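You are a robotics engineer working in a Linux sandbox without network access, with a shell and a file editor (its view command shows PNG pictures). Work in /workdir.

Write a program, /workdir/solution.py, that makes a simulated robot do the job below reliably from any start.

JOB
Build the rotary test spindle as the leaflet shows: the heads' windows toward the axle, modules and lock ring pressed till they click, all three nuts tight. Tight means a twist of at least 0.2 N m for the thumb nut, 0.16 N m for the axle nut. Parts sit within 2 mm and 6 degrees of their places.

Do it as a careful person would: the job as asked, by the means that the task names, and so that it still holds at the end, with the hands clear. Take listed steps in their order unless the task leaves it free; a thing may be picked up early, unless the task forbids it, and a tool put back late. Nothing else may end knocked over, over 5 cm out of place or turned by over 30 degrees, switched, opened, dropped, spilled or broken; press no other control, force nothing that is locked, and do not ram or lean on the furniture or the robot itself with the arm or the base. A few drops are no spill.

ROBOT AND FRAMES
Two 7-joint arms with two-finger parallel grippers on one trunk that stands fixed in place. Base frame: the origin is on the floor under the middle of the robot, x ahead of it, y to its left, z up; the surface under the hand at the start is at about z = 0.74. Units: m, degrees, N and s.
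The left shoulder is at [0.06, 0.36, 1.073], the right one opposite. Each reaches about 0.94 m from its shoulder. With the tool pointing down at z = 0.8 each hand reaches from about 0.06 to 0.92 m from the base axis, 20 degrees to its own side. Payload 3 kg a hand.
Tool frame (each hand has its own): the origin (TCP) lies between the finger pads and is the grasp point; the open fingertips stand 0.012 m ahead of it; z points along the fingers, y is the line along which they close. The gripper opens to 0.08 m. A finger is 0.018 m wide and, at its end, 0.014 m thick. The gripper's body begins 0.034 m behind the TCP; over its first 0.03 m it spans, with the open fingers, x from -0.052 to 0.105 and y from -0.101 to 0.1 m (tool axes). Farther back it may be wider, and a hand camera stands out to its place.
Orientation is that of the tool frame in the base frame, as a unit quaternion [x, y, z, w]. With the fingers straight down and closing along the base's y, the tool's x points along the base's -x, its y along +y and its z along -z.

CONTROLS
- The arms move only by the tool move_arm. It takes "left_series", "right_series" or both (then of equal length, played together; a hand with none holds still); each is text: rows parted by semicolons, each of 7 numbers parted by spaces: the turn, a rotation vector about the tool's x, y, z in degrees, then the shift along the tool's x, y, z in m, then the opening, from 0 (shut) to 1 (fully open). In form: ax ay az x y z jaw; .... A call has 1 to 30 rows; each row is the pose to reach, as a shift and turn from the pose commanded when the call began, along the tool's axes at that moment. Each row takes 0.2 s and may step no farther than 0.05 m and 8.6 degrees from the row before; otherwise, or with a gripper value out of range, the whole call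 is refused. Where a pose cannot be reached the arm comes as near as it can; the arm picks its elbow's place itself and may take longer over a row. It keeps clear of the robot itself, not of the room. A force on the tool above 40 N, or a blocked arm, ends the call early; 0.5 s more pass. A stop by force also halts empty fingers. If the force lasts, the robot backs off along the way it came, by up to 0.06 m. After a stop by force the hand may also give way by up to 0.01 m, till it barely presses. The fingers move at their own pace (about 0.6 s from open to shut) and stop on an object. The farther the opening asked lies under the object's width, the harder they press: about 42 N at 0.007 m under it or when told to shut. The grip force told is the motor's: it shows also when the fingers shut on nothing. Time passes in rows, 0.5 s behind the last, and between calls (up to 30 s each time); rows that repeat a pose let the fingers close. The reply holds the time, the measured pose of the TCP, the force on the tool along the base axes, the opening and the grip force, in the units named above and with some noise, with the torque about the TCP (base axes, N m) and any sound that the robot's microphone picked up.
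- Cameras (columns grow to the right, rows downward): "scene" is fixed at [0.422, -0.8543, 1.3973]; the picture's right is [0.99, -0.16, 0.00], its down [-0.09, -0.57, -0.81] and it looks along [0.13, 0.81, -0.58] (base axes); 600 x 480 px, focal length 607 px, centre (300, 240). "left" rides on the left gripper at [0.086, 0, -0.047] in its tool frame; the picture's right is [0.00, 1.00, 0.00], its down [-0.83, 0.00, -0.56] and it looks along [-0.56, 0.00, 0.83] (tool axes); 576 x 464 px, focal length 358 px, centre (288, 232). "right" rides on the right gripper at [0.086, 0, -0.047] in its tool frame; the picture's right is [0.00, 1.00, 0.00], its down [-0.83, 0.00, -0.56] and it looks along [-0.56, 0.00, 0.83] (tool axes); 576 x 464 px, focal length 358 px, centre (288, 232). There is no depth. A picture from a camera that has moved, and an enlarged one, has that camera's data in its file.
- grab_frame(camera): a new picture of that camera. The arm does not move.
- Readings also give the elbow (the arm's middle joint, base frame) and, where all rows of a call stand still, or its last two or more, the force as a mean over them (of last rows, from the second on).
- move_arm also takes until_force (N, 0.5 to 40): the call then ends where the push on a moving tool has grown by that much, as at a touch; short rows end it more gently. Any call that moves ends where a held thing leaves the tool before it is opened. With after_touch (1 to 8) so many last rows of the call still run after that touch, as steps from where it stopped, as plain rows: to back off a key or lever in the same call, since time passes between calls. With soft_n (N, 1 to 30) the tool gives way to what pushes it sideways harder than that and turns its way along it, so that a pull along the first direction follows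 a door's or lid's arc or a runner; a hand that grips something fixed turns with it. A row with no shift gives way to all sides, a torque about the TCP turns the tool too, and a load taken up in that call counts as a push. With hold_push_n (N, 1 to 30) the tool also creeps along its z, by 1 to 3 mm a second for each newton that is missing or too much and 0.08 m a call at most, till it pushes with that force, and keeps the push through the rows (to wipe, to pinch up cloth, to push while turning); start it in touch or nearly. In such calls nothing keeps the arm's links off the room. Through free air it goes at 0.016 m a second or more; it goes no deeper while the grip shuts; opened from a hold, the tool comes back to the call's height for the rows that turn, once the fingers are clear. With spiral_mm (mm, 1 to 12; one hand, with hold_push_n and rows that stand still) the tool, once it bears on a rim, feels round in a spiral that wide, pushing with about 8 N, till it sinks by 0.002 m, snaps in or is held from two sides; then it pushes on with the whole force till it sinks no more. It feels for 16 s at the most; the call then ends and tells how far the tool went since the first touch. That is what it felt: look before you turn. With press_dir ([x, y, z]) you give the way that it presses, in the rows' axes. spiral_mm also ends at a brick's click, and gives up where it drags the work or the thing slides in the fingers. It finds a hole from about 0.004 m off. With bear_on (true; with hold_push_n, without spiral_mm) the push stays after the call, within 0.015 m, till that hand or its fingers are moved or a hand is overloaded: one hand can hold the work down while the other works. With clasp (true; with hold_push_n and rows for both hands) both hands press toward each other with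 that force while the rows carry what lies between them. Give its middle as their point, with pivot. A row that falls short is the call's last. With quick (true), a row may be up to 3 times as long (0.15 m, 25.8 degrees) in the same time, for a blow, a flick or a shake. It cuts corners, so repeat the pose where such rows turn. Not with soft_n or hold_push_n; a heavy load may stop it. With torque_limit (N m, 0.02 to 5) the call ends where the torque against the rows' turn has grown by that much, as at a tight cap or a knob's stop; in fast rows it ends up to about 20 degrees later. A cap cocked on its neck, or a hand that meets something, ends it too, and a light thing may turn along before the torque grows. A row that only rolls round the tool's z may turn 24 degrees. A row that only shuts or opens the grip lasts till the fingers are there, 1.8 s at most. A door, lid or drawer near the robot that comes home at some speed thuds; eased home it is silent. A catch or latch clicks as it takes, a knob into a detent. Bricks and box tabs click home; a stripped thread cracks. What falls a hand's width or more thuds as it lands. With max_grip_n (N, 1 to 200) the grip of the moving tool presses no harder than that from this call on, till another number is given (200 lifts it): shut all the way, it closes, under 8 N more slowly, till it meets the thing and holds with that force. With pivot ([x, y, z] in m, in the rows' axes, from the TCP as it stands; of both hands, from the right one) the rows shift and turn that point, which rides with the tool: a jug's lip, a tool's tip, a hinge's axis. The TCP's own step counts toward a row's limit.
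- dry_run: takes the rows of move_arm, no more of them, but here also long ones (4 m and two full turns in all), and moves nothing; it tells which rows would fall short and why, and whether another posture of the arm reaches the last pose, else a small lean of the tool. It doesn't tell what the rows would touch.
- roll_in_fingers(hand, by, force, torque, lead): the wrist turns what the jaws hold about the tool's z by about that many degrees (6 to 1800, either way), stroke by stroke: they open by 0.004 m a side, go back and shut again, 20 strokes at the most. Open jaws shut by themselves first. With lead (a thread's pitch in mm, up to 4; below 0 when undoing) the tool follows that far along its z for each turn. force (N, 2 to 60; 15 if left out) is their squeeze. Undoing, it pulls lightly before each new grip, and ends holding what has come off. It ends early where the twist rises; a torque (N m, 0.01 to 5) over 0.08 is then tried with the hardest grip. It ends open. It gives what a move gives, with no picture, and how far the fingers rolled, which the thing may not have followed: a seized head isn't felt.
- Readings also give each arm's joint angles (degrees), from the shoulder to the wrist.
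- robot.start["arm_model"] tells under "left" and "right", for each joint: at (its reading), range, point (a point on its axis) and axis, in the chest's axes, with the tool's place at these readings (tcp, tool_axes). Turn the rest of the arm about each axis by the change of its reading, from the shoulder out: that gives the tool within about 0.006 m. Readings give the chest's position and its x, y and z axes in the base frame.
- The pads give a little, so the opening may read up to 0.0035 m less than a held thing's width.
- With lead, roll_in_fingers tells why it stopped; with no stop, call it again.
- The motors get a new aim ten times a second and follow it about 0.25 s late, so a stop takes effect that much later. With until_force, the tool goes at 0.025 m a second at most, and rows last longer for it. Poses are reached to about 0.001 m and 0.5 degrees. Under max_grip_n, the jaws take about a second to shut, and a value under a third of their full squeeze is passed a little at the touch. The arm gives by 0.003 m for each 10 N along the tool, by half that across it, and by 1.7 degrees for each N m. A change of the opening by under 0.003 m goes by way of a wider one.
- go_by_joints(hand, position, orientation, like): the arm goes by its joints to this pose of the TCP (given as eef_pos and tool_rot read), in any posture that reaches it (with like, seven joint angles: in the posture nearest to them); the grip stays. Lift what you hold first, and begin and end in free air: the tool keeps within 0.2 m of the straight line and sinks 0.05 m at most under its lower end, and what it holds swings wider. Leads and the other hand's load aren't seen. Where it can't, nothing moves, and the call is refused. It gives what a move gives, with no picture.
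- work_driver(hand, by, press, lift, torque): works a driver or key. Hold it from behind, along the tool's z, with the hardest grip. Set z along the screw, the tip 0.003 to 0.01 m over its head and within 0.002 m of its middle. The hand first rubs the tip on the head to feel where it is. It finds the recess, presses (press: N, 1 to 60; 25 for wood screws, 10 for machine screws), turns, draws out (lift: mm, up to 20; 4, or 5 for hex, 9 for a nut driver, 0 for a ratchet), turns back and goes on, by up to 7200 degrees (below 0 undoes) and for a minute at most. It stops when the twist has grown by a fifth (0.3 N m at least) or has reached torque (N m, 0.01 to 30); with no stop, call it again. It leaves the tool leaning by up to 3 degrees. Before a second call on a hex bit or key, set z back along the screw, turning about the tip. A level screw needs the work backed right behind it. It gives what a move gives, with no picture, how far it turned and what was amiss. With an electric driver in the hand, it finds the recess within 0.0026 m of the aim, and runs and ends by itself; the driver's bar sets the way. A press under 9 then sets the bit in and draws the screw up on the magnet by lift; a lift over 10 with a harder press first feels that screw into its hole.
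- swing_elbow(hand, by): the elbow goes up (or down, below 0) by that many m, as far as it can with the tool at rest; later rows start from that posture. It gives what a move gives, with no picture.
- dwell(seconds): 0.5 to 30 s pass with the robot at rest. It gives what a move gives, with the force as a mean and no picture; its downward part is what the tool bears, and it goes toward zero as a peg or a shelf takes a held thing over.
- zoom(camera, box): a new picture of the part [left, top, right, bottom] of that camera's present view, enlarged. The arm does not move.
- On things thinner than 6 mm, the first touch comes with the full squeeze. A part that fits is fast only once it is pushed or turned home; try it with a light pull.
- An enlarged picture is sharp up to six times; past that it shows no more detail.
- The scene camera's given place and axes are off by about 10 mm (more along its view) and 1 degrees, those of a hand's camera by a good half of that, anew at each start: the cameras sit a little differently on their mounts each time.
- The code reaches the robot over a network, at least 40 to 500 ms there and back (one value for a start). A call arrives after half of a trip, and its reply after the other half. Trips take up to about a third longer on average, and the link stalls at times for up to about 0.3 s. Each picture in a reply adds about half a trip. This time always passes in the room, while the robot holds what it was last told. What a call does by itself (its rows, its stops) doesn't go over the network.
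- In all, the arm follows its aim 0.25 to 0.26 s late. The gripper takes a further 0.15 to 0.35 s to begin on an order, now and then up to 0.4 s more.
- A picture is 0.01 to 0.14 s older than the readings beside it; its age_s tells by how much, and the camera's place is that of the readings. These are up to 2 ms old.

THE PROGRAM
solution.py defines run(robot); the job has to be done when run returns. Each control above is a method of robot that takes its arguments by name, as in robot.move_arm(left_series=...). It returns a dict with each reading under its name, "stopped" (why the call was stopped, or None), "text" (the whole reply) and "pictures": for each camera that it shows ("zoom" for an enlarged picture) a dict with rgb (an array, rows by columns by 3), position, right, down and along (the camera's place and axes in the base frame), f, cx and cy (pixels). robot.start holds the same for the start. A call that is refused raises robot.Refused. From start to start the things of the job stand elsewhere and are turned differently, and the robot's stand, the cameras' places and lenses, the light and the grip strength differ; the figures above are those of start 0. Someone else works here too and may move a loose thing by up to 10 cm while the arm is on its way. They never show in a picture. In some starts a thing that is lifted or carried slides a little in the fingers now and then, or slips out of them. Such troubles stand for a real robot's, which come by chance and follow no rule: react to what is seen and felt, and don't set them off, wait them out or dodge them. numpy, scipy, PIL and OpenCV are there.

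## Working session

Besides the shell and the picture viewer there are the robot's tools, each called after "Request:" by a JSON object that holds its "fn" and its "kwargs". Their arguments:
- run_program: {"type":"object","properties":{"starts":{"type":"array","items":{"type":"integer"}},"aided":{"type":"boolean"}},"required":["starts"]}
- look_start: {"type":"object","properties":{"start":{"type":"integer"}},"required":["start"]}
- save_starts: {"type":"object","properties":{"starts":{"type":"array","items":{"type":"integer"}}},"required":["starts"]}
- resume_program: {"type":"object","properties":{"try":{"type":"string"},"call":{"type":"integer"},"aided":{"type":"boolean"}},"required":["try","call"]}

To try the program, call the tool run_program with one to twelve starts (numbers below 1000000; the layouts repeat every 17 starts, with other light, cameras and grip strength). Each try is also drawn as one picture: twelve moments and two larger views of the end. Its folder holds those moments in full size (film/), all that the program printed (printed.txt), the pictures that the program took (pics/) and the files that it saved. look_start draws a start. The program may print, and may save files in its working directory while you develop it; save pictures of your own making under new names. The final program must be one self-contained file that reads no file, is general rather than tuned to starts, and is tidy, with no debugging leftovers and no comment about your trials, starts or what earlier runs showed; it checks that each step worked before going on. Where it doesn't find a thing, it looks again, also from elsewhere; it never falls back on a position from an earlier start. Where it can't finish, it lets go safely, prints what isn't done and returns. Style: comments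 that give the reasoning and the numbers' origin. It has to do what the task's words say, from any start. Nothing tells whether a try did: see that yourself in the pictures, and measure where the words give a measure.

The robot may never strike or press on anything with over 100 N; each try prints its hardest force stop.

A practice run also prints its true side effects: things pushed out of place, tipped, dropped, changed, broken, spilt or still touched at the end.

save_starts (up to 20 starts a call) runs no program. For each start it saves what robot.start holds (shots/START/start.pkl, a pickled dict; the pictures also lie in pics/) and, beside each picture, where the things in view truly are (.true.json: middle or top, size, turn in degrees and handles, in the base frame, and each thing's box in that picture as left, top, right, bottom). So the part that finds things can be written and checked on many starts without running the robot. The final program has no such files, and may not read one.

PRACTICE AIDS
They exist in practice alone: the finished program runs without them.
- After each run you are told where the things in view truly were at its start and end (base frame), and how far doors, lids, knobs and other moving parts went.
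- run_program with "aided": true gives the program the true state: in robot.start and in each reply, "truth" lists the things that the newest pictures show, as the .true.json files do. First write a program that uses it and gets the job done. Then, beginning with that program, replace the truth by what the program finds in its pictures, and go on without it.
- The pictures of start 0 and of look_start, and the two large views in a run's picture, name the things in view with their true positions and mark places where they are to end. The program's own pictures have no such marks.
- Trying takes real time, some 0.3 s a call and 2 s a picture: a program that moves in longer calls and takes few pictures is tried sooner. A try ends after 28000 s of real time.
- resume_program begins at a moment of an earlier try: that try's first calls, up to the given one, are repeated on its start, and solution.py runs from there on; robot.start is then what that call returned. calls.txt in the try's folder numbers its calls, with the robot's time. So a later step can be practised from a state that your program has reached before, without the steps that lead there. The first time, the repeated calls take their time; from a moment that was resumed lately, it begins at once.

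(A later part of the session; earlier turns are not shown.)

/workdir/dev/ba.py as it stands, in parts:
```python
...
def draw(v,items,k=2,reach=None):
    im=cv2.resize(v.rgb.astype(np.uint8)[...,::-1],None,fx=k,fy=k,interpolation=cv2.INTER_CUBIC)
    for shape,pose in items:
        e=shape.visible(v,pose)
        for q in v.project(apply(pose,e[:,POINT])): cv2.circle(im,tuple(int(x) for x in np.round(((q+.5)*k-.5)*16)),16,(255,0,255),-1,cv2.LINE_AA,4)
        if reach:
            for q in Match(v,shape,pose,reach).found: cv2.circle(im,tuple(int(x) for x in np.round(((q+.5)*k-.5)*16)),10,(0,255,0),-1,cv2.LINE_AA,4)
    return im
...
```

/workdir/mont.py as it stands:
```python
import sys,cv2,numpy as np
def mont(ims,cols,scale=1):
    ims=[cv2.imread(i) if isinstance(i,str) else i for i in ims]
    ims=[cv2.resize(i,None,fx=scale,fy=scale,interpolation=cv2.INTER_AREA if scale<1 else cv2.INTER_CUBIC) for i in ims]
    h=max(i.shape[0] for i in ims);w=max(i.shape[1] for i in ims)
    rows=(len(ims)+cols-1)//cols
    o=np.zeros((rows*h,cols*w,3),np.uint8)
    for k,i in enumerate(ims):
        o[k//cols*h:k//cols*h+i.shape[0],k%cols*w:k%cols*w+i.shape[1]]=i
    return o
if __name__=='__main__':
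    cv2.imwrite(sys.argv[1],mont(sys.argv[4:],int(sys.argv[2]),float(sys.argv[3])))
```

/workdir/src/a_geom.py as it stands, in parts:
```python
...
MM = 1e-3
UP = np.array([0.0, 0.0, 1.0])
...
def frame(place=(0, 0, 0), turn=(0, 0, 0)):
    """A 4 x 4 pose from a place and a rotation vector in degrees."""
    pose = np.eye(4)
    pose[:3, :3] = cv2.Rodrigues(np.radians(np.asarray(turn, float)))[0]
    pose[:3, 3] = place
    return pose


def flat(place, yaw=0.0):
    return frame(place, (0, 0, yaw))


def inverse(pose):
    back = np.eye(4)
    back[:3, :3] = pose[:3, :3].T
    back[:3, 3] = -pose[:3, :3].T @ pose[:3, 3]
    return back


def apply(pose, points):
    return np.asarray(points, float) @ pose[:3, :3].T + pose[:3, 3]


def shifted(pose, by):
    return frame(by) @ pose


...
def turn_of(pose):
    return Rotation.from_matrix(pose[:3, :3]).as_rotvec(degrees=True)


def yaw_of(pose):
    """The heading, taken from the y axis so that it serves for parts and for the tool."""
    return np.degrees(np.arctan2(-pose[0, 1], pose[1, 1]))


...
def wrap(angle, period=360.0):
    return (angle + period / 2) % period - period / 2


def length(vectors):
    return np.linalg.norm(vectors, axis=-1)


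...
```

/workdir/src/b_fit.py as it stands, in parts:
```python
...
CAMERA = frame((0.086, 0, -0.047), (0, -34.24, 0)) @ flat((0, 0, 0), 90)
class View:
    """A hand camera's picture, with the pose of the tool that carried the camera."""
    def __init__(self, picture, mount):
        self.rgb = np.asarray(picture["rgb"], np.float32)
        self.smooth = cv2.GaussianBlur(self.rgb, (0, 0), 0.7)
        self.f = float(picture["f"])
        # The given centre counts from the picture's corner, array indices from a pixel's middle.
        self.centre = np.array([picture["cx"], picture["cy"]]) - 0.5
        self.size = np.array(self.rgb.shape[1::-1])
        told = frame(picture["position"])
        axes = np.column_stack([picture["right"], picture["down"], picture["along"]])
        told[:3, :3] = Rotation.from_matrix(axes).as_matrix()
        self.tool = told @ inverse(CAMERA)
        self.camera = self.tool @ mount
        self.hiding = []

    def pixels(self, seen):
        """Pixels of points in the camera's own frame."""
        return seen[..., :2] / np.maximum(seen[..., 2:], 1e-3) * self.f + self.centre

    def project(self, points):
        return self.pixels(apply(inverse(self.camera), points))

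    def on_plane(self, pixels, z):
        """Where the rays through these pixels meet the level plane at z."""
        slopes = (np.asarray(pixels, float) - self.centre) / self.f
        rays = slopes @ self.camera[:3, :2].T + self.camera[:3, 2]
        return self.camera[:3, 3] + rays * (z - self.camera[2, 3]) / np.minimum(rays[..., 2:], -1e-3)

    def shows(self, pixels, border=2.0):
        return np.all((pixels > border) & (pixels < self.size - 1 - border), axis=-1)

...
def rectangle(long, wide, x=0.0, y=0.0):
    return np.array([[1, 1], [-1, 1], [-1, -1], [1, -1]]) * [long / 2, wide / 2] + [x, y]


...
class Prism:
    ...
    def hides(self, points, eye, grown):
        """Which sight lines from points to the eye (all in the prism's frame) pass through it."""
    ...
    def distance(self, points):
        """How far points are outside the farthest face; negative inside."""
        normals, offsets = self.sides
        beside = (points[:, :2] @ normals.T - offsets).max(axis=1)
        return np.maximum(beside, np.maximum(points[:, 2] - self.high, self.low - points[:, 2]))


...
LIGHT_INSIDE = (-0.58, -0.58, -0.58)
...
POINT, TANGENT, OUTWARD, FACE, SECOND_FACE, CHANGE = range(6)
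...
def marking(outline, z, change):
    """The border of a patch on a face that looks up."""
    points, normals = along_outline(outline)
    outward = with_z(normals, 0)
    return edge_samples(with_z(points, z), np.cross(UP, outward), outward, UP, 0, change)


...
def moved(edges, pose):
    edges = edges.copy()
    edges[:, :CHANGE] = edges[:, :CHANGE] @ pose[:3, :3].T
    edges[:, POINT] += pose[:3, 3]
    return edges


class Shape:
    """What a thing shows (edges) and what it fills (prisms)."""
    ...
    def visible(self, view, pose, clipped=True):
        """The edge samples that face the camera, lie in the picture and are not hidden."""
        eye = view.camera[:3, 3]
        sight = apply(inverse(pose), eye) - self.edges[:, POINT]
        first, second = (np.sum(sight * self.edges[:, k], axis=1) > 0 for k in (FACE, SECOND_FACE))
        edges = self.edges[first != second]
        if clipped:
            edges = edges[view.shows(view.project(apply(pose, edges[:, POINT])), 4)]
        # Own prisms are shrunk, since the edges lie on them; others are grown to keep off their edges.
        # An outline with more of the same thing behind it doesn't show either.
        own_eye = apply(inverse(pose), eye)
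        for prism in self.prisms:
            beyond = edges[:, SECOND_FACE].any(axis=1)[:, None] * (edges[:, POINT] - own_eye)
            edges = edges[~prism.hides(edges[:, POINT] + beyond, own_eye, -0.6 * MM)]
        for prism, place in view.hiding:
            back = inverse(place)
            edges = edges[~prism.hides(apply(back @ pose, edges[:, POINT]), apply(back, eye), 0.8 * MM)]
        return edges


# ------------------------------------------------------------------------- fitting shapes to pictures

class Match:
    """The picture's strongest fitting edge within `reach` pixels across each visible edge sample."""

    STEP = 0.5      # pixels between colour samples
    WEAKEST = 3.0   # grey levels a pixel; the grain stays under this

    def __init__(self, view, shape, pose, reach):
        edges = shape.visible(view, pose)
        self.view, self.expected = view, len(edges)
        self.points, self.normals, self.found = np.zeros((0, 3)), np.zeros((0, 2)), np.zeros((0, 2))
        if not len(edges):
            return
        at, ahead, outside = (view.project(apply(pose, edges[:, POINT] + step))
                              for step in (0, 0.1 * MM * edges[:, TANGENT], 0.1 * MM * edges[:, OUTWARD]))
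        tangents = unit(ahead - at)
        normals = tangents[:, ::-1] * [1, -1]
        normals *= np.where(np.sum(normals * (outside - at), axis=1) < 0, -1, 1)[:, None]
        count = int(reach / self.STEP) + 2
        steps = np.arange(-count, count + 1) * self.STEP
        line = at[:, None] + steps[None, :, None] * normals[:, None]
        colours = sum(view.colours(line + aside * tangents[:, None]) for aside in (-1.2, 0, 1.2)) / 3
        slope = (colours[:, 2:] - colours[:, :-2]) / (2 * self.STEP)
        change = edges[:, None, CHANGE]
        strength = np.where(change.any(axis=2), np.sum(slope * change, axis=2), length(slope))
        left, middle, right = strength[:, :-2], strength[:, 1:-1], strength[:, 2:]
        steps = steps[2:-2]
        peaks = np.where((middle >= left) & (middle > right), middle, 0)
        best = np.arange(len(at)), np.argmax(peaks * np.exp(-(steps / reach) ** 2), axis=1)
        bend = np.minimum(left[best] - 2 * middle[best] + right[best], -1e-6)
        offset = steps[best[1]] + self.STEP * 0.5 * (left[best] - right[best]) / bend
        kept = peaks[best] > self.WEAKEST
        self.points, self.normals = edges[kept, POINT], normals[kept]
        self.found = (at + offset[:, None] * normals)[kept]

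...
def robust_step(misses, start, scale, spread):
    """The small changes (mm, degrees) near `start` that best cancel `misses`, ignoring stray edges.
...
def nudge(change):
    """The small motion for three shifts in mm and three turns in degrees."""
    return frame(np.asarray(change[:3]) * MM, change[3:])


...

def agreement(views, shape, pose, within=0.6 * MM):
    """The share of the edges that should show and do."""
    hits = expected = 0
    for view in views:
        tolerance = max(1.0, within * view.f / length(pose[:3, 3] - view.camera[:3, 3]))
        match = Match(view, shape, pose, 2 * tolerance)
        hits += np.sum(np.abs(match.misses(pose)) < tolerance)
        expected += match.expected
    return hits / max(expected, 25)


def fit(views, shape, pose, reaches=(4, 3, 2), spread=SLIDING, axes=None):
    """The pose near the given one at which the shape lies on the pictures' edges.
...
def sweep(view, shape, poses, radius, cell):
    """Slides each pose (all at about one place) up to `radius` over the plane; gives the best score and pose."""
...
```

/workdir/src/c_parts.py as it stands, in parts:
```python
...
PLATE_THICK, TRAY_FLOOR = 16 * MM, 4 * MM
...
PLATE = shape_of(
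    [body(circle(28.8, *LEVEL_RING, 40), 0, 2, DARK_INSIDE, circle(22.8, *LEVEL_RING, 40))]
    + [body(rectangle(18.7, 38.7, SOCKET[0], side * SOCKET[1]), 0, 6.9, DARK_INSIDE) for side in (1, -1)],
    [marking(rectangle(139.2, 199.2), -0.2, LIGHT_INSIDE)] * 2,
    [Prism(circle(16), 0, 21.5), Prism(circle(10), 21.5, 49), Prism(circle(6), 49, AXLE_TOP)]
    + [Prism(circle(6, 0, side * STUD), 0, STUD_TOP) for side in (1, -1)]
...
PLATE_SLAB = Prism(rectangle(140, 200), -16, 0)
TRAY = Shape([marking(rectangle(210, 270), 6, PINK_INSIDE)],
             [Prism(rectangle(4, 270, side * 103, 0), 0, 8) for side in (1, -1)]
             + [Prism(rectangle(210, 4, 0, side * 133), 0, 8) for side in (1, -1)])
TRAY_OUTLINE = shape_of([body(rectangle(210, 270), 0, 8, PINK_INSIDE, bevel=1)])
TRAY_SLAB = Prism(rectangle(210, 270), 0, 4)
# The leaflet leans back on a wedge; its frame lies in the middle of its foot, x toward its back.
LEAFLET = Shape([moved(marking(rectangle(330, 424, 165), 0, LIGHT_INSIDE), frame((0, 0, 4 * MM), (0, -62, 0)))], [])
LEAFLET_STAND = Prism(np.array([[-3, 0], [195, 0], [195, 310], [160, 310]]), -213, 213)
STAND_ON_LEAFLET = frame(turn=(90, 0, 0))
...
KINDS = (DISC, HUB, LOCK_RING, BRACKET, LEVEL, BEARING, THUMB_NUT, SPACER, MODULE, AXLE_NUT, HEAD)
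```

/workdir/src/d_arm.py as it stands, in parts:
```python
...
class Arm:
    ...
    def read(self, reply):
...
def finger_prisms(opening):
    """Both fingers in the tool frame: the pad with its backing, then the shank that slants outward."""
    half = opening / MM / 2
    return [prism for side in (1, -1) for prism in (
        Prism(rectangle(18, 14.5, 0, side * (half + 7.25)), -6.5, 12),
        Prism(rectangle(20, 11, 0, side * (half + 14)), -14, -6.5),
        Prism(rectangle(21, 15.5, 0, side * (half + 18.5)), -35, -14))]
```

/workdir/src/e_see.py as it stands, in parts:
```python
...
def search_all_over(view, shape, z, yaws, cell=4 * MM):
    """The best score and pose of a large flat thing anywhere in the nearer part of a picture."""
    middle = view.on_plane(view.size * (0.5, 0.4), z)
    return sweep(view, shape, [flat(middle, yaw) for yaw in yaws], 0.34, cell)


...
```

View /workdir/v/a.jpg

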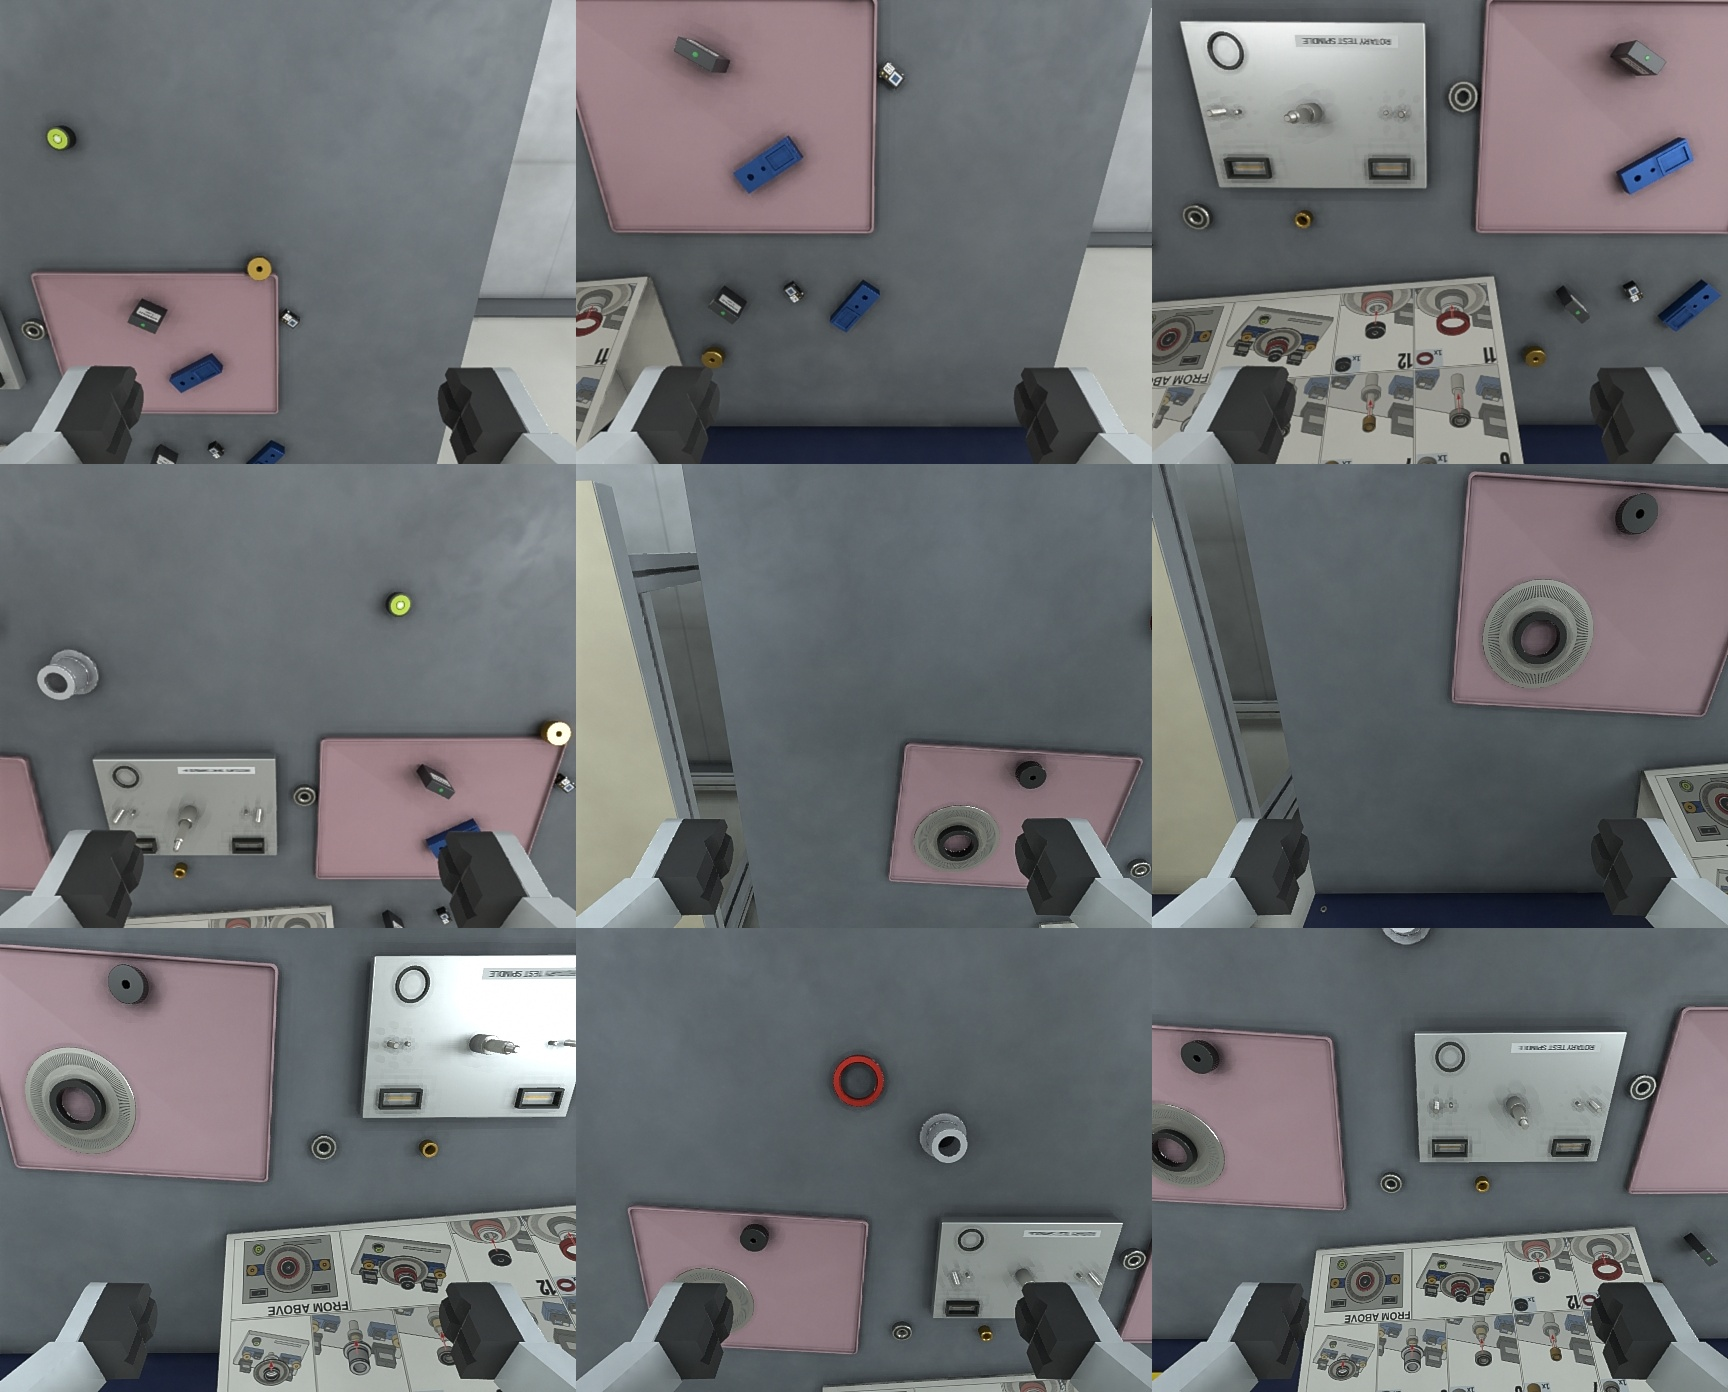

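```bash
cd /workdir && python3 - <<'E'
import json,glob
for s in (0,5,13):
    T={}
    for f in glob.glob(f'shots/{s}/pics/*.true.json'):
        j=json.load(open(f))
        for t in j['things']: T[(t['name'],tuple(t.get('centre',t.get('top'))))]=t
    print(s,[k for k in j if k!='things'])
    for k,t in sorted(T.items()):
        if s==0 or t['size'][0]>0.11 or t.get('tilt'): print('  ',{a:b for a,b in t.items() if a!='box'})
E
```

```text
0 ['time_s']
   {'name': 'axle nut', 'centre': [0.454, -0.226, 0.749], 'size': [0.03, 0.03, 0.018], 'yaw': -35.0, 'tilt': 0, 'foot_top_z': [0.74, 0.758]}
   {'name': 'ball bearing', 'centre': [0.516, -0.366, 0.744], 'size': [0.026, 0.026, 0.008], 'yaw': -91.0, 'tilt': 0, 'foot_top_z': [0.74, 0.748]}
   {'name': 'ball bearing', 'centre': [0.545, 0.033, 0.744], 'size': [0.026, 0.026, 0.008], 'yaw': -45.0, 'tilt': 0, 'foot_top_z': [0.74, 0.748]}
   {'name': 'bearing spacer', 'centre': [0.689, -0.244, 0.75], 'size': [0.016, 0.016, 0.012], 'yaw': 21.0, 'tilt': 0, 'foot_top_z': [0.744, 0.756]}
   {'name': 'bubble level', 'centre': [0.707, 0.206, 0.75], 'size': [0.022, 0.022, 0.012], 'yaw': -179.0, 'tilt': 0, 'foot_top_z': [0.744, 0.756]}
   {'name': 'code disc', 'centre': [0.705, -0.36, 0.75], 'size': [0.108, 0.108, 0.012], 'yaw': -90.0, 'tilt': 0, 'foot_top_z': [0.744, 0.756]}
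   {'name': 'head bracket', 'centre': [0.412, 0.232, 0.747], 'size': [0.063, 0.024, 0.014], 'yaw': 21.0, 'tilt': 0, 'foot_top_z': [0.74, 0.754]}
   {'name': 'head bracket', 'centre': [0.681, 0.15, 0.751], 'size': [0.063, 0.024, 0.014], 'yaw': 7.0, 'tilt': 0, 'foot_top_z': [0.744, 0.758]}
   {'name': 'interface module', 'centre': [0.596, 0.253, 0.76], 'size': [0.032, 0.012, 0.032], 'yaw': -63.0, 'tilt': 0, 'foot_top_z': [0.744, 0.776]}
   {'name': 'interface module', 'centre': [0.837, 0.279, 0.756], 'size': [0.032, 0.012, 0.032], 'yaw': -4.0, 'tilt': 0, 'foot_top_z': [0.74, 0.772]}
   {'name': 'lock ring', 'centre': [0.827, -0.29, 0.745], 'size': [0.048, 0.048, 0.011], 'yaw': 12.0, 'tilt': 0, 'foot_top_z': [0.74, 0.751]}
   {'name': 'read head', 'centre': [0.662, 0.191, 0.749], 'size': [0.021, 0.013, 0.01], 'yaw': -97.0, 'tilt': 0, 'foot_top_z': [0.744, 0.754]}
   {'name': 'read head', 'centre': [0.794, -0.125, 0.745], 'size': [0.021, 0.013, 0.01], 'yaw': 145.0, 'tilt': 0, 'foot_top_z': [0.74, 0.75]}
   {'name': 'spindle hub', 'centre': [0.617, -0.283, 0.761], 'size': [0.048, 0.048, 0.034], 'yaw': -90.0, 'tilt': 0, 'foot_top_z': [0.744, 0.778]}
   {'name': 'thumb nut', 'centre': [0.792, 0.083, 0.747], 'size': [0.025, 0.025, 0.014], 'yaw': 0.0, 'tilt': 0, 'foot_top_z': [0.74, 0.754]}
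   {'name': 'thumb nut', 'centre': [0.837, 0.354, 0.747], 'size': [0.025, 0.025, 0.014], 'yaw': 75.0, 'tilt': 0, 'foot_top_z': [0.74, 0.754]}
5 ['time_s']
   {'name': 'thumb nut', 'centre': [0.511, 0.431, 0.749], 'size': [0.025, 0.025, 0.014], 'yaw': 35.0, 'tilt': 17, 'foot_top_z': [0.737, 0.76]}
13 ['time_s']
   {'name': 'thumb nut', 'centre': [0.755, 0.328, 0.748], 'size': [0.025, 0.025, 0.014], 'yaw': 158.0, 'tilt': 18, 'foot_top_z': [0.737, 0.76]}
```

```bash
cd /workdir && cat > dev/data8.py <<'E'
CAL=pickle.load(open('/workdir/dev/cal8.pkl','rb'))
def load8(s):
    D,P0=pickle.load(open(f'/workdir/runs/008_start{s}/D.pkl','rb'));M,P=CAL[s]
    V=[]
    for side in('left','right'):
        b=np.median([View(d,CAMERA).tool[:3,3]-d['p'] for d in D if d['side']==side],0)
        for d in D:
            if d['side']==side and d['tag']=='survey':
                v=View(dict(d,position=np.array(d['position'])-b),M[side]);v.hiding=[(p,v.tool) for p in finger_prisms(0.08)];V.append(v)
    return V,shifted(P,-b)
def truth_of(s):
    T={}
    for f in glob.glob(f'/workdir/shots/{s%17}/pics/*.true.json'):
        for t in json.load(open(f))['things']: T[(t['name'],tuple(t['centre']))]=t
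    return list(T.values())
E
cat > dev/t12.py <<'E'
exec(open('/workdir/dev/ba.py').read());exec(open('/workdir/dev/data8.py').read())
LEAFLET_FOOT = Shape([moved(marking(rectangle(60, 424, 30), 0, LIGHT_INSIDE)[:42], frame((0, 0, 4 * MM), (0, -62, 0)))], [])
ims=[]
for s in CAL:
    V,P=load8(s);z=P[2,3]-0.016;t=time.time()
    found=sorted((search_all_over(v,TRAY,z,range(0,180,4)) for v in V),key=lambda x:-x[0])
    trays=[]
    for sc,p in found:
        if sc>0.3 and all(length(p[:3,3]-q[:3,3])>0.2 for q in trays):
            p=fit(V,TRAY_OUTLINE,p,(8,5,3,2));trays.append(p);print(s,'tray',round(sc,2),p[:3,3],round(yaw_of(p),1),round(agreement(V,TRAY_OUTLINE,p,1.5*MM),2))
    found=[search_all_over(v,LEAFLET_FOOT,z,range(-30,31,3)) for v in V]
    c=[]
    for sc,p in found:
        p=fit(V,LEAFLET,p,(20,12,8,5,3,2));c.append((agreement(V,LEAFLET,p,2*MM),sc,p))
    c.sort(key=lambda x:-x[0]);L=c[0][2]
    print(s,'leaflet',L[:3,3],round(yaw_of(L),1),[(round(a,2),round(float(b),2)) for a,b,_ in c[:5]],round(time.time()-t,1))
    for k in(2,6): ims.append(draw(V[k],[(TRAY_OUTLINE,p) for p in trays]+[(LEAFLET,L)],1))
cv2.imwrite('v/a.jpg',mont(ims[:12],4,0.8))
E
python3 dev/t12.py 2>&1 | sed 's/np.float64//g'
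```

```text
0 tray 0.81 [ 0.676 -0.305  0.74 ] -0.1 0.78
0 tray 0.78 [0.676 0.266 0.74 ] -0.2 0.7
0 leaflet [0.854 0.012 0.74 ] 3.9 [((0.89), 0.84), ((0.36), 0.67), ((0.28), 0.65), ((0.24), 0.67), ((0.23), 0.67)] 1.6
1 tray 0.85 [ 0.598 -0.303  0.739] 155.9 0.74
1 tray 0.82 [0.619 0.302 0.739] 0.4 0.76
1 leaflet [0.807 0.047 0.739] 0.8 [((0.81), 0.8), ((0.81), 0.85), ((0.35), 0.65), ((0.24), 0.64), ((0.24), 0.61)] 1.5
11 tray 0.87 [0.626 0.165 0.739] -0.0 0.48
11 tray 0.87 [ 0.629 -0.405  0.739] -0.5 0.65
11 leaflet [ 0.8   -0.199  0.739] -5.6 [((0.83), 0.88), ((0.27), 0.66), ((0.24), 0.68), ((0.24), 0.64), ((0.21), 0.6)] 1.5
12 tray 0.88 [ 0.676 -0.405  0.74 ] -0.0 0.77
12 tray 0.83 [0.671 0.172 0.74 ] -1.8 0.69
12 leaflet [ 0.839 -0.114  0.74 ] -0.4 [((0.86), 0.82), ((0.86), 0.82), ((0.21), 0.63), ((0.2), 0.62), ((0.17), 0.74)] 1.4
13 tray 0.89 [ 0.692 -0.379  0.74 ] 176.5 0.78
13 tray 0.87 [0.661 0.178 0.74 ] 3.9 0.75
13 leaflet [ 0.86  -0.184  0.74 ] -2.5 [((0.83), 0.72), ((0.33), 0.75), ((0.31), 0.67), ((0.28), 0.61), ((0.22), 0.66)] 1.5
14 tray 0.86 [ 0.626 -0.355  0.739] -0.0 0.77
14 tray 0.71 [0.626 0.215 0.739] -0.1 0.7
14 leaflet [ 0.789 -0.128  0.739] -1.6 [((0.82), 0.87), ((0.82), 0.85), ((0.24), 0.74), ((0.15), 0.67), ((0.14), 0.64)] 1.5
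2 tray 0.87 [0.675 0.265 0.74 ] -0.1 0.71
2 tray 0.84 [ 0.707 -0.322  0.74 ] -0.9 0.8
2 leaflet [ 0.849 -0.046  0.74 ] -1.7 [((0.86), 0.73), ((0.86), 0.84), ((0.33), 0.69), ((0.19), 0.62), ((0.17), 0.58)] 1.4
3 tray 0.88 [ 0.676 -0.253  0.74 ] 0.2 0.81
3 tray 0.74 [0.681 0.304 0.74 ] 2.0 0.66
3 leaflet [0.828 0.096 0.74 ] 3.5 [((0.74), 0.82), ((0.74), 0.8), ((0.34), 0.73), ((0.25), 0.69), ((0.21), 0.71)] 1.4
4 tray 0.89 [ 0.676 -0.405  0.74 ] 0.0 0.76
4 tray 0.88 [0.676 0.166 0.74 ] 0.0 0.65
4 leaflet [ 0.849 -0.179  0.74 ] -0.9 [((0.81), 0.87), ((0.81), 0.75), ((0.23), 0.63), ((0.22), 0.59), ((0.22), 0.69)] 1.5
5 tray 0.8 [0.626 0.316 0.74 ] -0.1 0.85
5 tray 0.73 [ 0.64  -0.292  0.74 ] 176.1 0.79
5 leaflet [ 0.803 -0.008  0.74 ] 5.2 [((0.83), 0.86), ((0.42), 0.65), ((0.37), 0.66), ((0.19), 0.71), ((0.19), 0.62)] 1.5
6 tray 0.86 [ 0.626 -0.455  0.739] -0.1 0.74
6 tray 0.84 [0.618 0.098 0.739] 1.4 0.63
6 leaflet [ 0.791 -0.195  0.739] 2.2 [((0.83), 0.85), ((0.49), 0.64), ((0.31), 0.69), ((0.21), 0.61), ((0.18), 0.65)] 1.5
7 tray 0.82 [0.626 0.266 0.738] -0.1 0.69
7 tray 0.7 [ 0.528 -0.3    0.738] 3.8 0.79
7 leaflet [ 0.816 -0.032  0.738] 0.3 [((0.76), 0.84), ((0.43), 0.65), ((0.36), 0.71), ((0.27), 0.72), ((0.27), 0.7)] 1.5
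```

View /workdir/v/a.jpg

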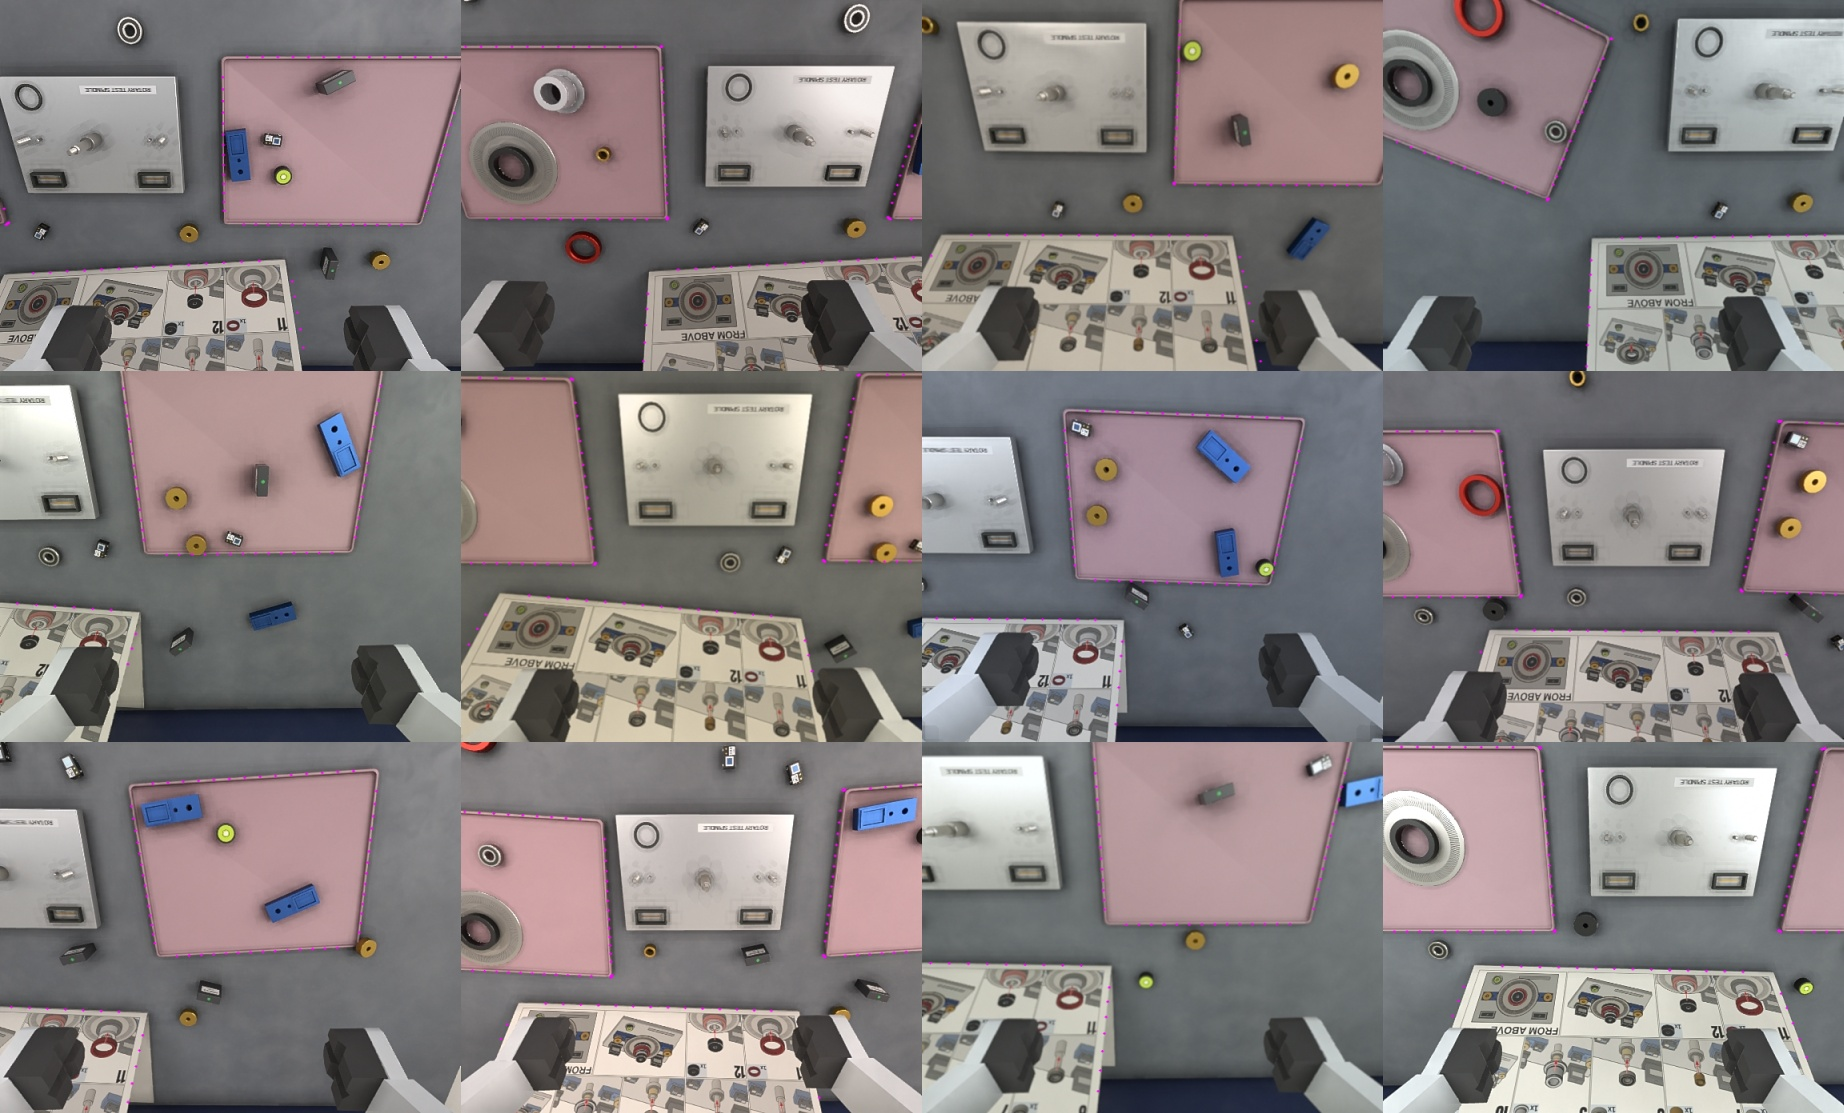

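```bash
cd /workdir && cat > src/e_see.py <<'E'


# ------------------------------------------------------------------------- finding things

def search_all_over(view, shape, z, yaws, cell=4 * MM):
    """The best score and pose of a large flat thing anywhere in the nearer part of a picture."""
    middle = view.on_plane(view.size * (0.5, 0.4), z)
    return sweep(view, shape, [flat(middle, yaw) for yaw in yaws], 0.34, cell)


def calibrate(views, plate, mount, reaches, rise=20):
    """The camera's mount on the tool and the plate's pose, from views of the plate from several sides.

    `rise` is how many mm the plate's height may be off.
    """
    known = inverse(CAMERA) @ mount
    change = np.r_[known[:3, 3] / MM, turn_of(known), np.zeros(6)]
    spread = [8] * 3 + [1] * 3 + [20, 20, rise, 0.1, 0.1, 5]
    for reach in reaches:
        matches = [Match(view.mounted(mount), PLATE, plate @ nudge(change[6:]), reach) for view in views]

        def misses(trial):
            return np.concatenate([match.misses(plate @ nudge(trial[6:]), match.view.tool @ CAMERA @ nudge(trial[:6]))
                                   for match in matches])

        change = robust_step(misses, change, reach / 3, spread)
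        mount = CAMERA @ nudge(change[:6])
    for view in views:
        view.mounted(mount)
    plate = plate @ nudge(change[6:])
    return mount, flat(plate[:3, 3], yaw_of(plate))


def colour_patches(view):
    """Masks of the colours by which parts are first noticed; the bounds leave room for a colour cast."""
    red, green, blue = np.moveaxis(view.smooth + 4, -1, 0)
    small = cv2.resize(green, None, fx=0.25, fy=0.25, interpolation=cv2.INTER_AREA).clip(0, 255).astype(np.uint8)
    around = cv2.resize(cv2.medianBlur(small, 31), tuple(view.size)).astype(float)
    return {"blue": blue > 1.45 * red + 8,
            "red": red > 1.9 * green + 10,
            "yellow": (green > 1.2 * blue + 6) & (red > 1.2 * blue + 6),
            "dark": green < 0.75 * around,
            "light": (green > 1.2 * around) | (green < 0.5 * around)}


def patch_places(view, mask, z, kind):
    """Where on the plane at z the mask has patches that could belong to a part of this kind."""
    closed = cv2.morphologyEx(mask.astype(np.uint8), cv2.MORPH_CLOSE, np.ones((5, 5), np.uint8))
    closed = cv2.morphologyEx(closed, cv2.MORPH_OPEN, np.ones((5, 5), np.uint8))
    _, _, stats, middles = cv2.connectedComponentsWithStats(closed)
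    places = view.on_plane(middles[1:], z)
    areas = stats[1:, cv2.CC_STAT_AREA] * (apply(inverse(view.camera), places)[:, 2] / view.f) ** 2
    shares = areas / (np.pi * min(kind.shape.radius, 0.025) ** 2)
    return view.unhidden(places[(shares > 0.06) & (shares < 6)])


class Part:
    def __init__(self, kind, pose):
        self.kind, self.pose = kind, pose

    @property
    def middle(self):
        return apply(self.pose, UP * self.kind.height / 2)

    def solids(self):
        return self.kind.shape.solids(self.pose)


class Bench:
    """What is known to stand on the bench."""

    def __init__(self, plate):
        self.plate = plate
        self.trays, self.leaflet = [], None
        self.loose, self.built = [], []

    @property
    def z(self):
        return self.plate[2, 3] - PLATE_THICK

    def floor_at(self, place):
        """The height of what a part at this place stands on."""
        for slab, pose in [(PLATE_SLAB, self.plate)] + [(TRAY_SLAB, tray) for tray in self.trays]:
            if slab.distance(apply(inverse(pose), [[*place[:2], pose[2, 3] + slab.high - MM]]))[0] < 0:
                return pose[2, 3] + slab.high
        return self.z

    def standing(self, place, yaw=0.0):
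        return flat((*place[:2], self.floor_at(place)), yaw)

    def fixtures(self):
        solids = PLATE.solids(self.plate) + [(PLATE_SLAB, self.plate)]
        for tray in self.trays:
            solids += TRAY.solids(tray) + [(TRAY_SLAB, tray)]
        if self.leaflet is not None:
            solids.append((LEAFLET_STAND, self.leaflet @ STAND_ON_LEAFLET))
        return solids

    def find_trays(self, views):
        self.trays = []
        found = [search_all_over(view, TRAY, self.z, range(0, 180, 4)) for view in views]
        for score, pose in sorted(found, key=lambda pair: -pair[0]):
            if score > 0.4 and all(length(pose[:3, 3] - tray[:3, 3]) > 0.2 for tray in self.trays):
                self.trays.append(fit(views, TRAY_OUTLINE, pose, (8, 5, 3, 2)))

    def find_leaflet(self, views):
        """Its foot is found as a line; sliding along that line brings its two sides onto their edges."""
        found = [search_all_over(view, LEAFLET_FOOT, self.z, range(-45, 46, 3)) for view in views]
        feet = [fit(views, LEAFLET_FOOT, pose, (8, 4)) for _, pose in sorted(found, key=lambda pair: -pair[0])[:3]]
        slid = [foot @ frame((0, y, 0)) for foot in feet for y in np.arange(-0.3, 0.301, 0.02)]
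        slid.sort(key=lambda pose: -agreement(views, LEAFLET, pose, 12 * MM, weakest=12))
        best = max((fit(views, LEAFLET, pose, (20, 12, 8, 5, 3, 2)) for pose in feet + slid[:4]),
                   key=lambda pose: agreement(views, LEAFLET, pose, 2 * MM))
        self.leaflet = best if agreement(views, LEAFLET, best, 2 * MM) > 0.5 else None

    def candidates(self, views, kinds):
        """Parts that the pictures may show, with how well each agrees with all of them; best first."""
        found = []
        for view in views:
            patches = colour_patches(view)
            for kind in kinds:
                yaws = np.arange(0, kind.period or 1, 12)
                for place in patch_places(view, patches[kind.colour], self.z + 0.7 * kind.height, kind):
                    poses = [self.standing(place, yaw) for yaw in yaws]
                    score, pose = sweep(view, kind.shape, poses, 0.016, kind.shape.radius / 20)
                    if score > 0.3:
                        found.append((score, kind, pose, view))
        parts = []
        for _, kind, pose, view in sorted(found, key=lambda entry: -entry[0]):
            if sum(part.kind is kind and length(part.pose[:3, 3] - pose[:3, 3]) < 0.005 for _, part in parts) < 2:
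                pose = fit([view], kind.shape, self.standing(pose[:3, 3], yaw_of(pose)), (3, 2))
                pose = fit(views, kind.shape, pose, (3, 2))
                parts.append((agreement(views, kind.shape, pose), Part(kind, pose)))
        return sorted(parts, key=lambda pair: -pair[0])
E
python3 - <<'E'
import re
p='/workdir/src/b_fit.py';s=open(p).read()
s=s.replace('''        self.camera = self.tool @ mount
        self.hiding = []
''','''        self.camera = self.tool @ mount
        self.hiding = []

    def mounted(self, mount):
        self.camera = self.tool @ mount
        return self

    def hidden(self, points, grown=0.0):
        """Which of these points lie behind something that is known to be in the way."""
        hidden = np.zeros(len(points), bool)
        for prism, pose in self.hiding:
            back = inverse(pose)
            hidden |= prism.hides(apply(back, points), apply(back, self.camera[:3, 3]), grown)
        return hidden

    def unhidden(self, points):
        return points[~self.hidden(points)]
''')
s=s.replace('''        for prism, place in view.hiding:
            back = inverse(place)
            edges = edges[~prism.hides(apply(back @ pose, edges[:, POINT]), apply(back, eye), 0.8 * MM)]
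        return edges
''','''        return edges[~view.hidden(apply(pose, edges[:, POINT]), 0.8 * MM)] if len(edges) else edges
''')
s=s.replace('''    STEP = 0.5      # pixels between colour samples
    WEAKEST = 3.0   # grey levels a pixel; the grain stays under this

    def __init__(self, view, shape, pose, reach):''','''    STEP = 0.5      # pixels between colour samples

    def __init__(self, view, shape, pose, reach, weakest=GRAIN):''')
s=s.replace("self.WEAKEST","weakest")
s=s.replace('''fitting shapes to pictures

''','''fitting shapes to pictures

GRAIN = 3.0     # grey levels a pixel; a weaker edge may be the camera's grain


''')
s=s.replace("def agreement(views, shape, pose, within=0.6 * MM):","def agreement(views, shape, pose, within=0.6 * MM, weakest=GRAIN):").replace("Match(view, shape, pose, 2 * tolerance)","Match(view, shape, pose, 2 * tolerance, weakest)")
open(p,'w').write(s)
p='/workdir/src/c_parts.py';s=open(p).read()
s=s.replace('''LEAFLET = Shape([moved(marking(rectangle(330, 424, 165), 0, LIGHT_INSIDE), frame((0, 0, 4 * MM), (0, -62, 0)))], [])
''','''LEAFLET_FACE = frame((0, 0, 4 * MM), (0, -62, 0))
LEAFLET = Shape([moved(marking(rectangle(330, 424, 165), 0, LIGHT_INSIDE), LEAFLET_FACE)], [])
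LEAFLET_FOOT = Shape([moved(marking(rectangle(60, 424, 30), 0, LIGHT_INSIDE)[:42], LEAFLET_FACE)], [])
''')
open(p,'w').write(s)
E
cat > dev/t13.py <<'E'
exec(open('/workdir/dev/ba.py').read());exec(open('/workdir/dev/data8.py').read())
for s in ([int(a) for a in sys.argv[1:]] or CAL):
    V,P=load8(s);t=time.time();B=Bench(P);B.find_trays(V);B.find_leaflet(V);t1=time.time()-t
    for v in V: v.hiding+=[(LEAFLET_STAND,B.leaflet@STAND_ON_LEAFLET)]
    C=B.candidates(V,KINDS);T=truth_of(s)
    print(s,len(B.trays),B.leaflet[:2,3],len(T),len(C),'%.1f %.1f'%(t1,time.time()-t))
    for k in KINDS:
        o=[];tt=[t for t in T if t['name']==k.name]
        for t in tt:
            m=[(a,p) for a,p in C if p.kind is k and length(p.middle[:2]-t['centre'][:2])<0.006]
            o.append('MISS%s'%t['centre'] if not m else '%.2f(%.1f%s)'%(m[0][0],length(m[0][1].middle[:2]-t['centre'][:2])*1e3,' %.0fd'%wrap(yaw_of(m[0][1].pose)-t['yaw'],k.period) if k.period else ''))
        f=[(a,p) for a,p in C if p.kind is k and all(length(p.middle[:2]-t['centre'][:2])>=0.006 for t in tt)]
        def near(p):
            t=min(T,key=lambda t:length(p.middle[:2]-t['centre'][:2]));return t['name'] if length(p.middle[:2]-t['centre'][:2])<0.02 else str(p.middle[:2].round(2))
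        print('  ',k.name,*o,'| false',*['%.2f %s'%(a,near(p)) for a,p in f[:1]])
E
python3 dev/t13.py 0 5 13
```

```text
0 2 [0.854 0.012] 16 290 1.7 21.0
   code disc 0.91(0.3) | false 0.51 code disc
   spindle hub 0.91(0.3) | false 0.27 code disc
   lock ring 0.82(0.8) | false
   head bracket 0.89(1.4 -1d) 0.87(0.8 0d) | false
   bubble level 0.89(0.3) | false 0.50 bearing spacer
   ball bearing 1.00(0.5) 1.00(0.7) | false 0.45 read head
   thumb nut 0.76(0.9) 0.82(1.0) | false 0.11 bubble level
   bearing spacer 0.76(0.3) | false 0.50 bubble level
   interface module 0.88(0.3 0d) 0.93(0.7 0d) | false 0.44 [ 0.65 -0.45]
   axle nut 0.89(0.2) | false 0.66 thumb nut
   read head 0.84(0.1 0d) 0.86(0.8 0d) | false 0.54 [0.85 0.09]
5 2 [ 0.803 -0.008] 16 284 1.8 20.7
   code disc 0.89(0.4) | false 0.19 spindle hub
   spindle hub 0.98(0.3) | false 0.51 [ 1.   -0.64]
   lock ring 0.91(0.3) | false
   head bracket 0.80(0.9 0d) 0.82(0.4 0d) | false 0.29 head bracket
   bubble level 0.94(0.1) | false 0.66 bearing spacer
   ball bearing 0.98(0.9) 1.00(0.5) | false 0.47 read head
   thumb nut 0.82(0.7) 0.51(0.3) | false 0.18 bubble level
   bearing spacer 0.77(0.2) | false 0.50 thumb nut
   interface module 0.89(0.5 2d) 0.92(0.6 -0d) | false 0.38 [ 0.75 -0.63]
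   axle nut 0.98(0.8) | false 0.54 thumb nut
   read head 0.79(0.0 1d) 0.72(0.2 -0d) | false 0.65 [ 0.83 -0.21]
13 2 [ 0.915 -0.188] 16 309 1.6 22.7
   code disc 0.92(0.5) | false 0.60 code disc
   spindle hub 0.96(0.4) | false 0.47 [ 0.89 -0.32]
   lock ring 0.70(0.6) | false
   head bracket 0.89(0.2 -0d) 0.84(0.7 -0d) | false 0.39 [0.71 0.2 ]
   bubble level 1.00(0.5) | false 0.67 bearing spacer
   ball bearing 0.99(0.9) 0.98(0.4) | false 0.46 bearing spacer
   thumb nut 0.62(1.2) 0.78(0.3) | false 0.25 bearing spacer
   bearing spacer 0.81(0.6) | false 0.52 bubble level
   interface module 1.00(0.2 1d) 0.99(0.8 -0d) | false 0.49 [ 0.92 -0.35]
   axle nut 0.99(1.2) | false 0.56 ball bearing
   read head 0.84(0.3 -1d) 0.90(0.7 1d) | false 0.47 bearing spacer
```

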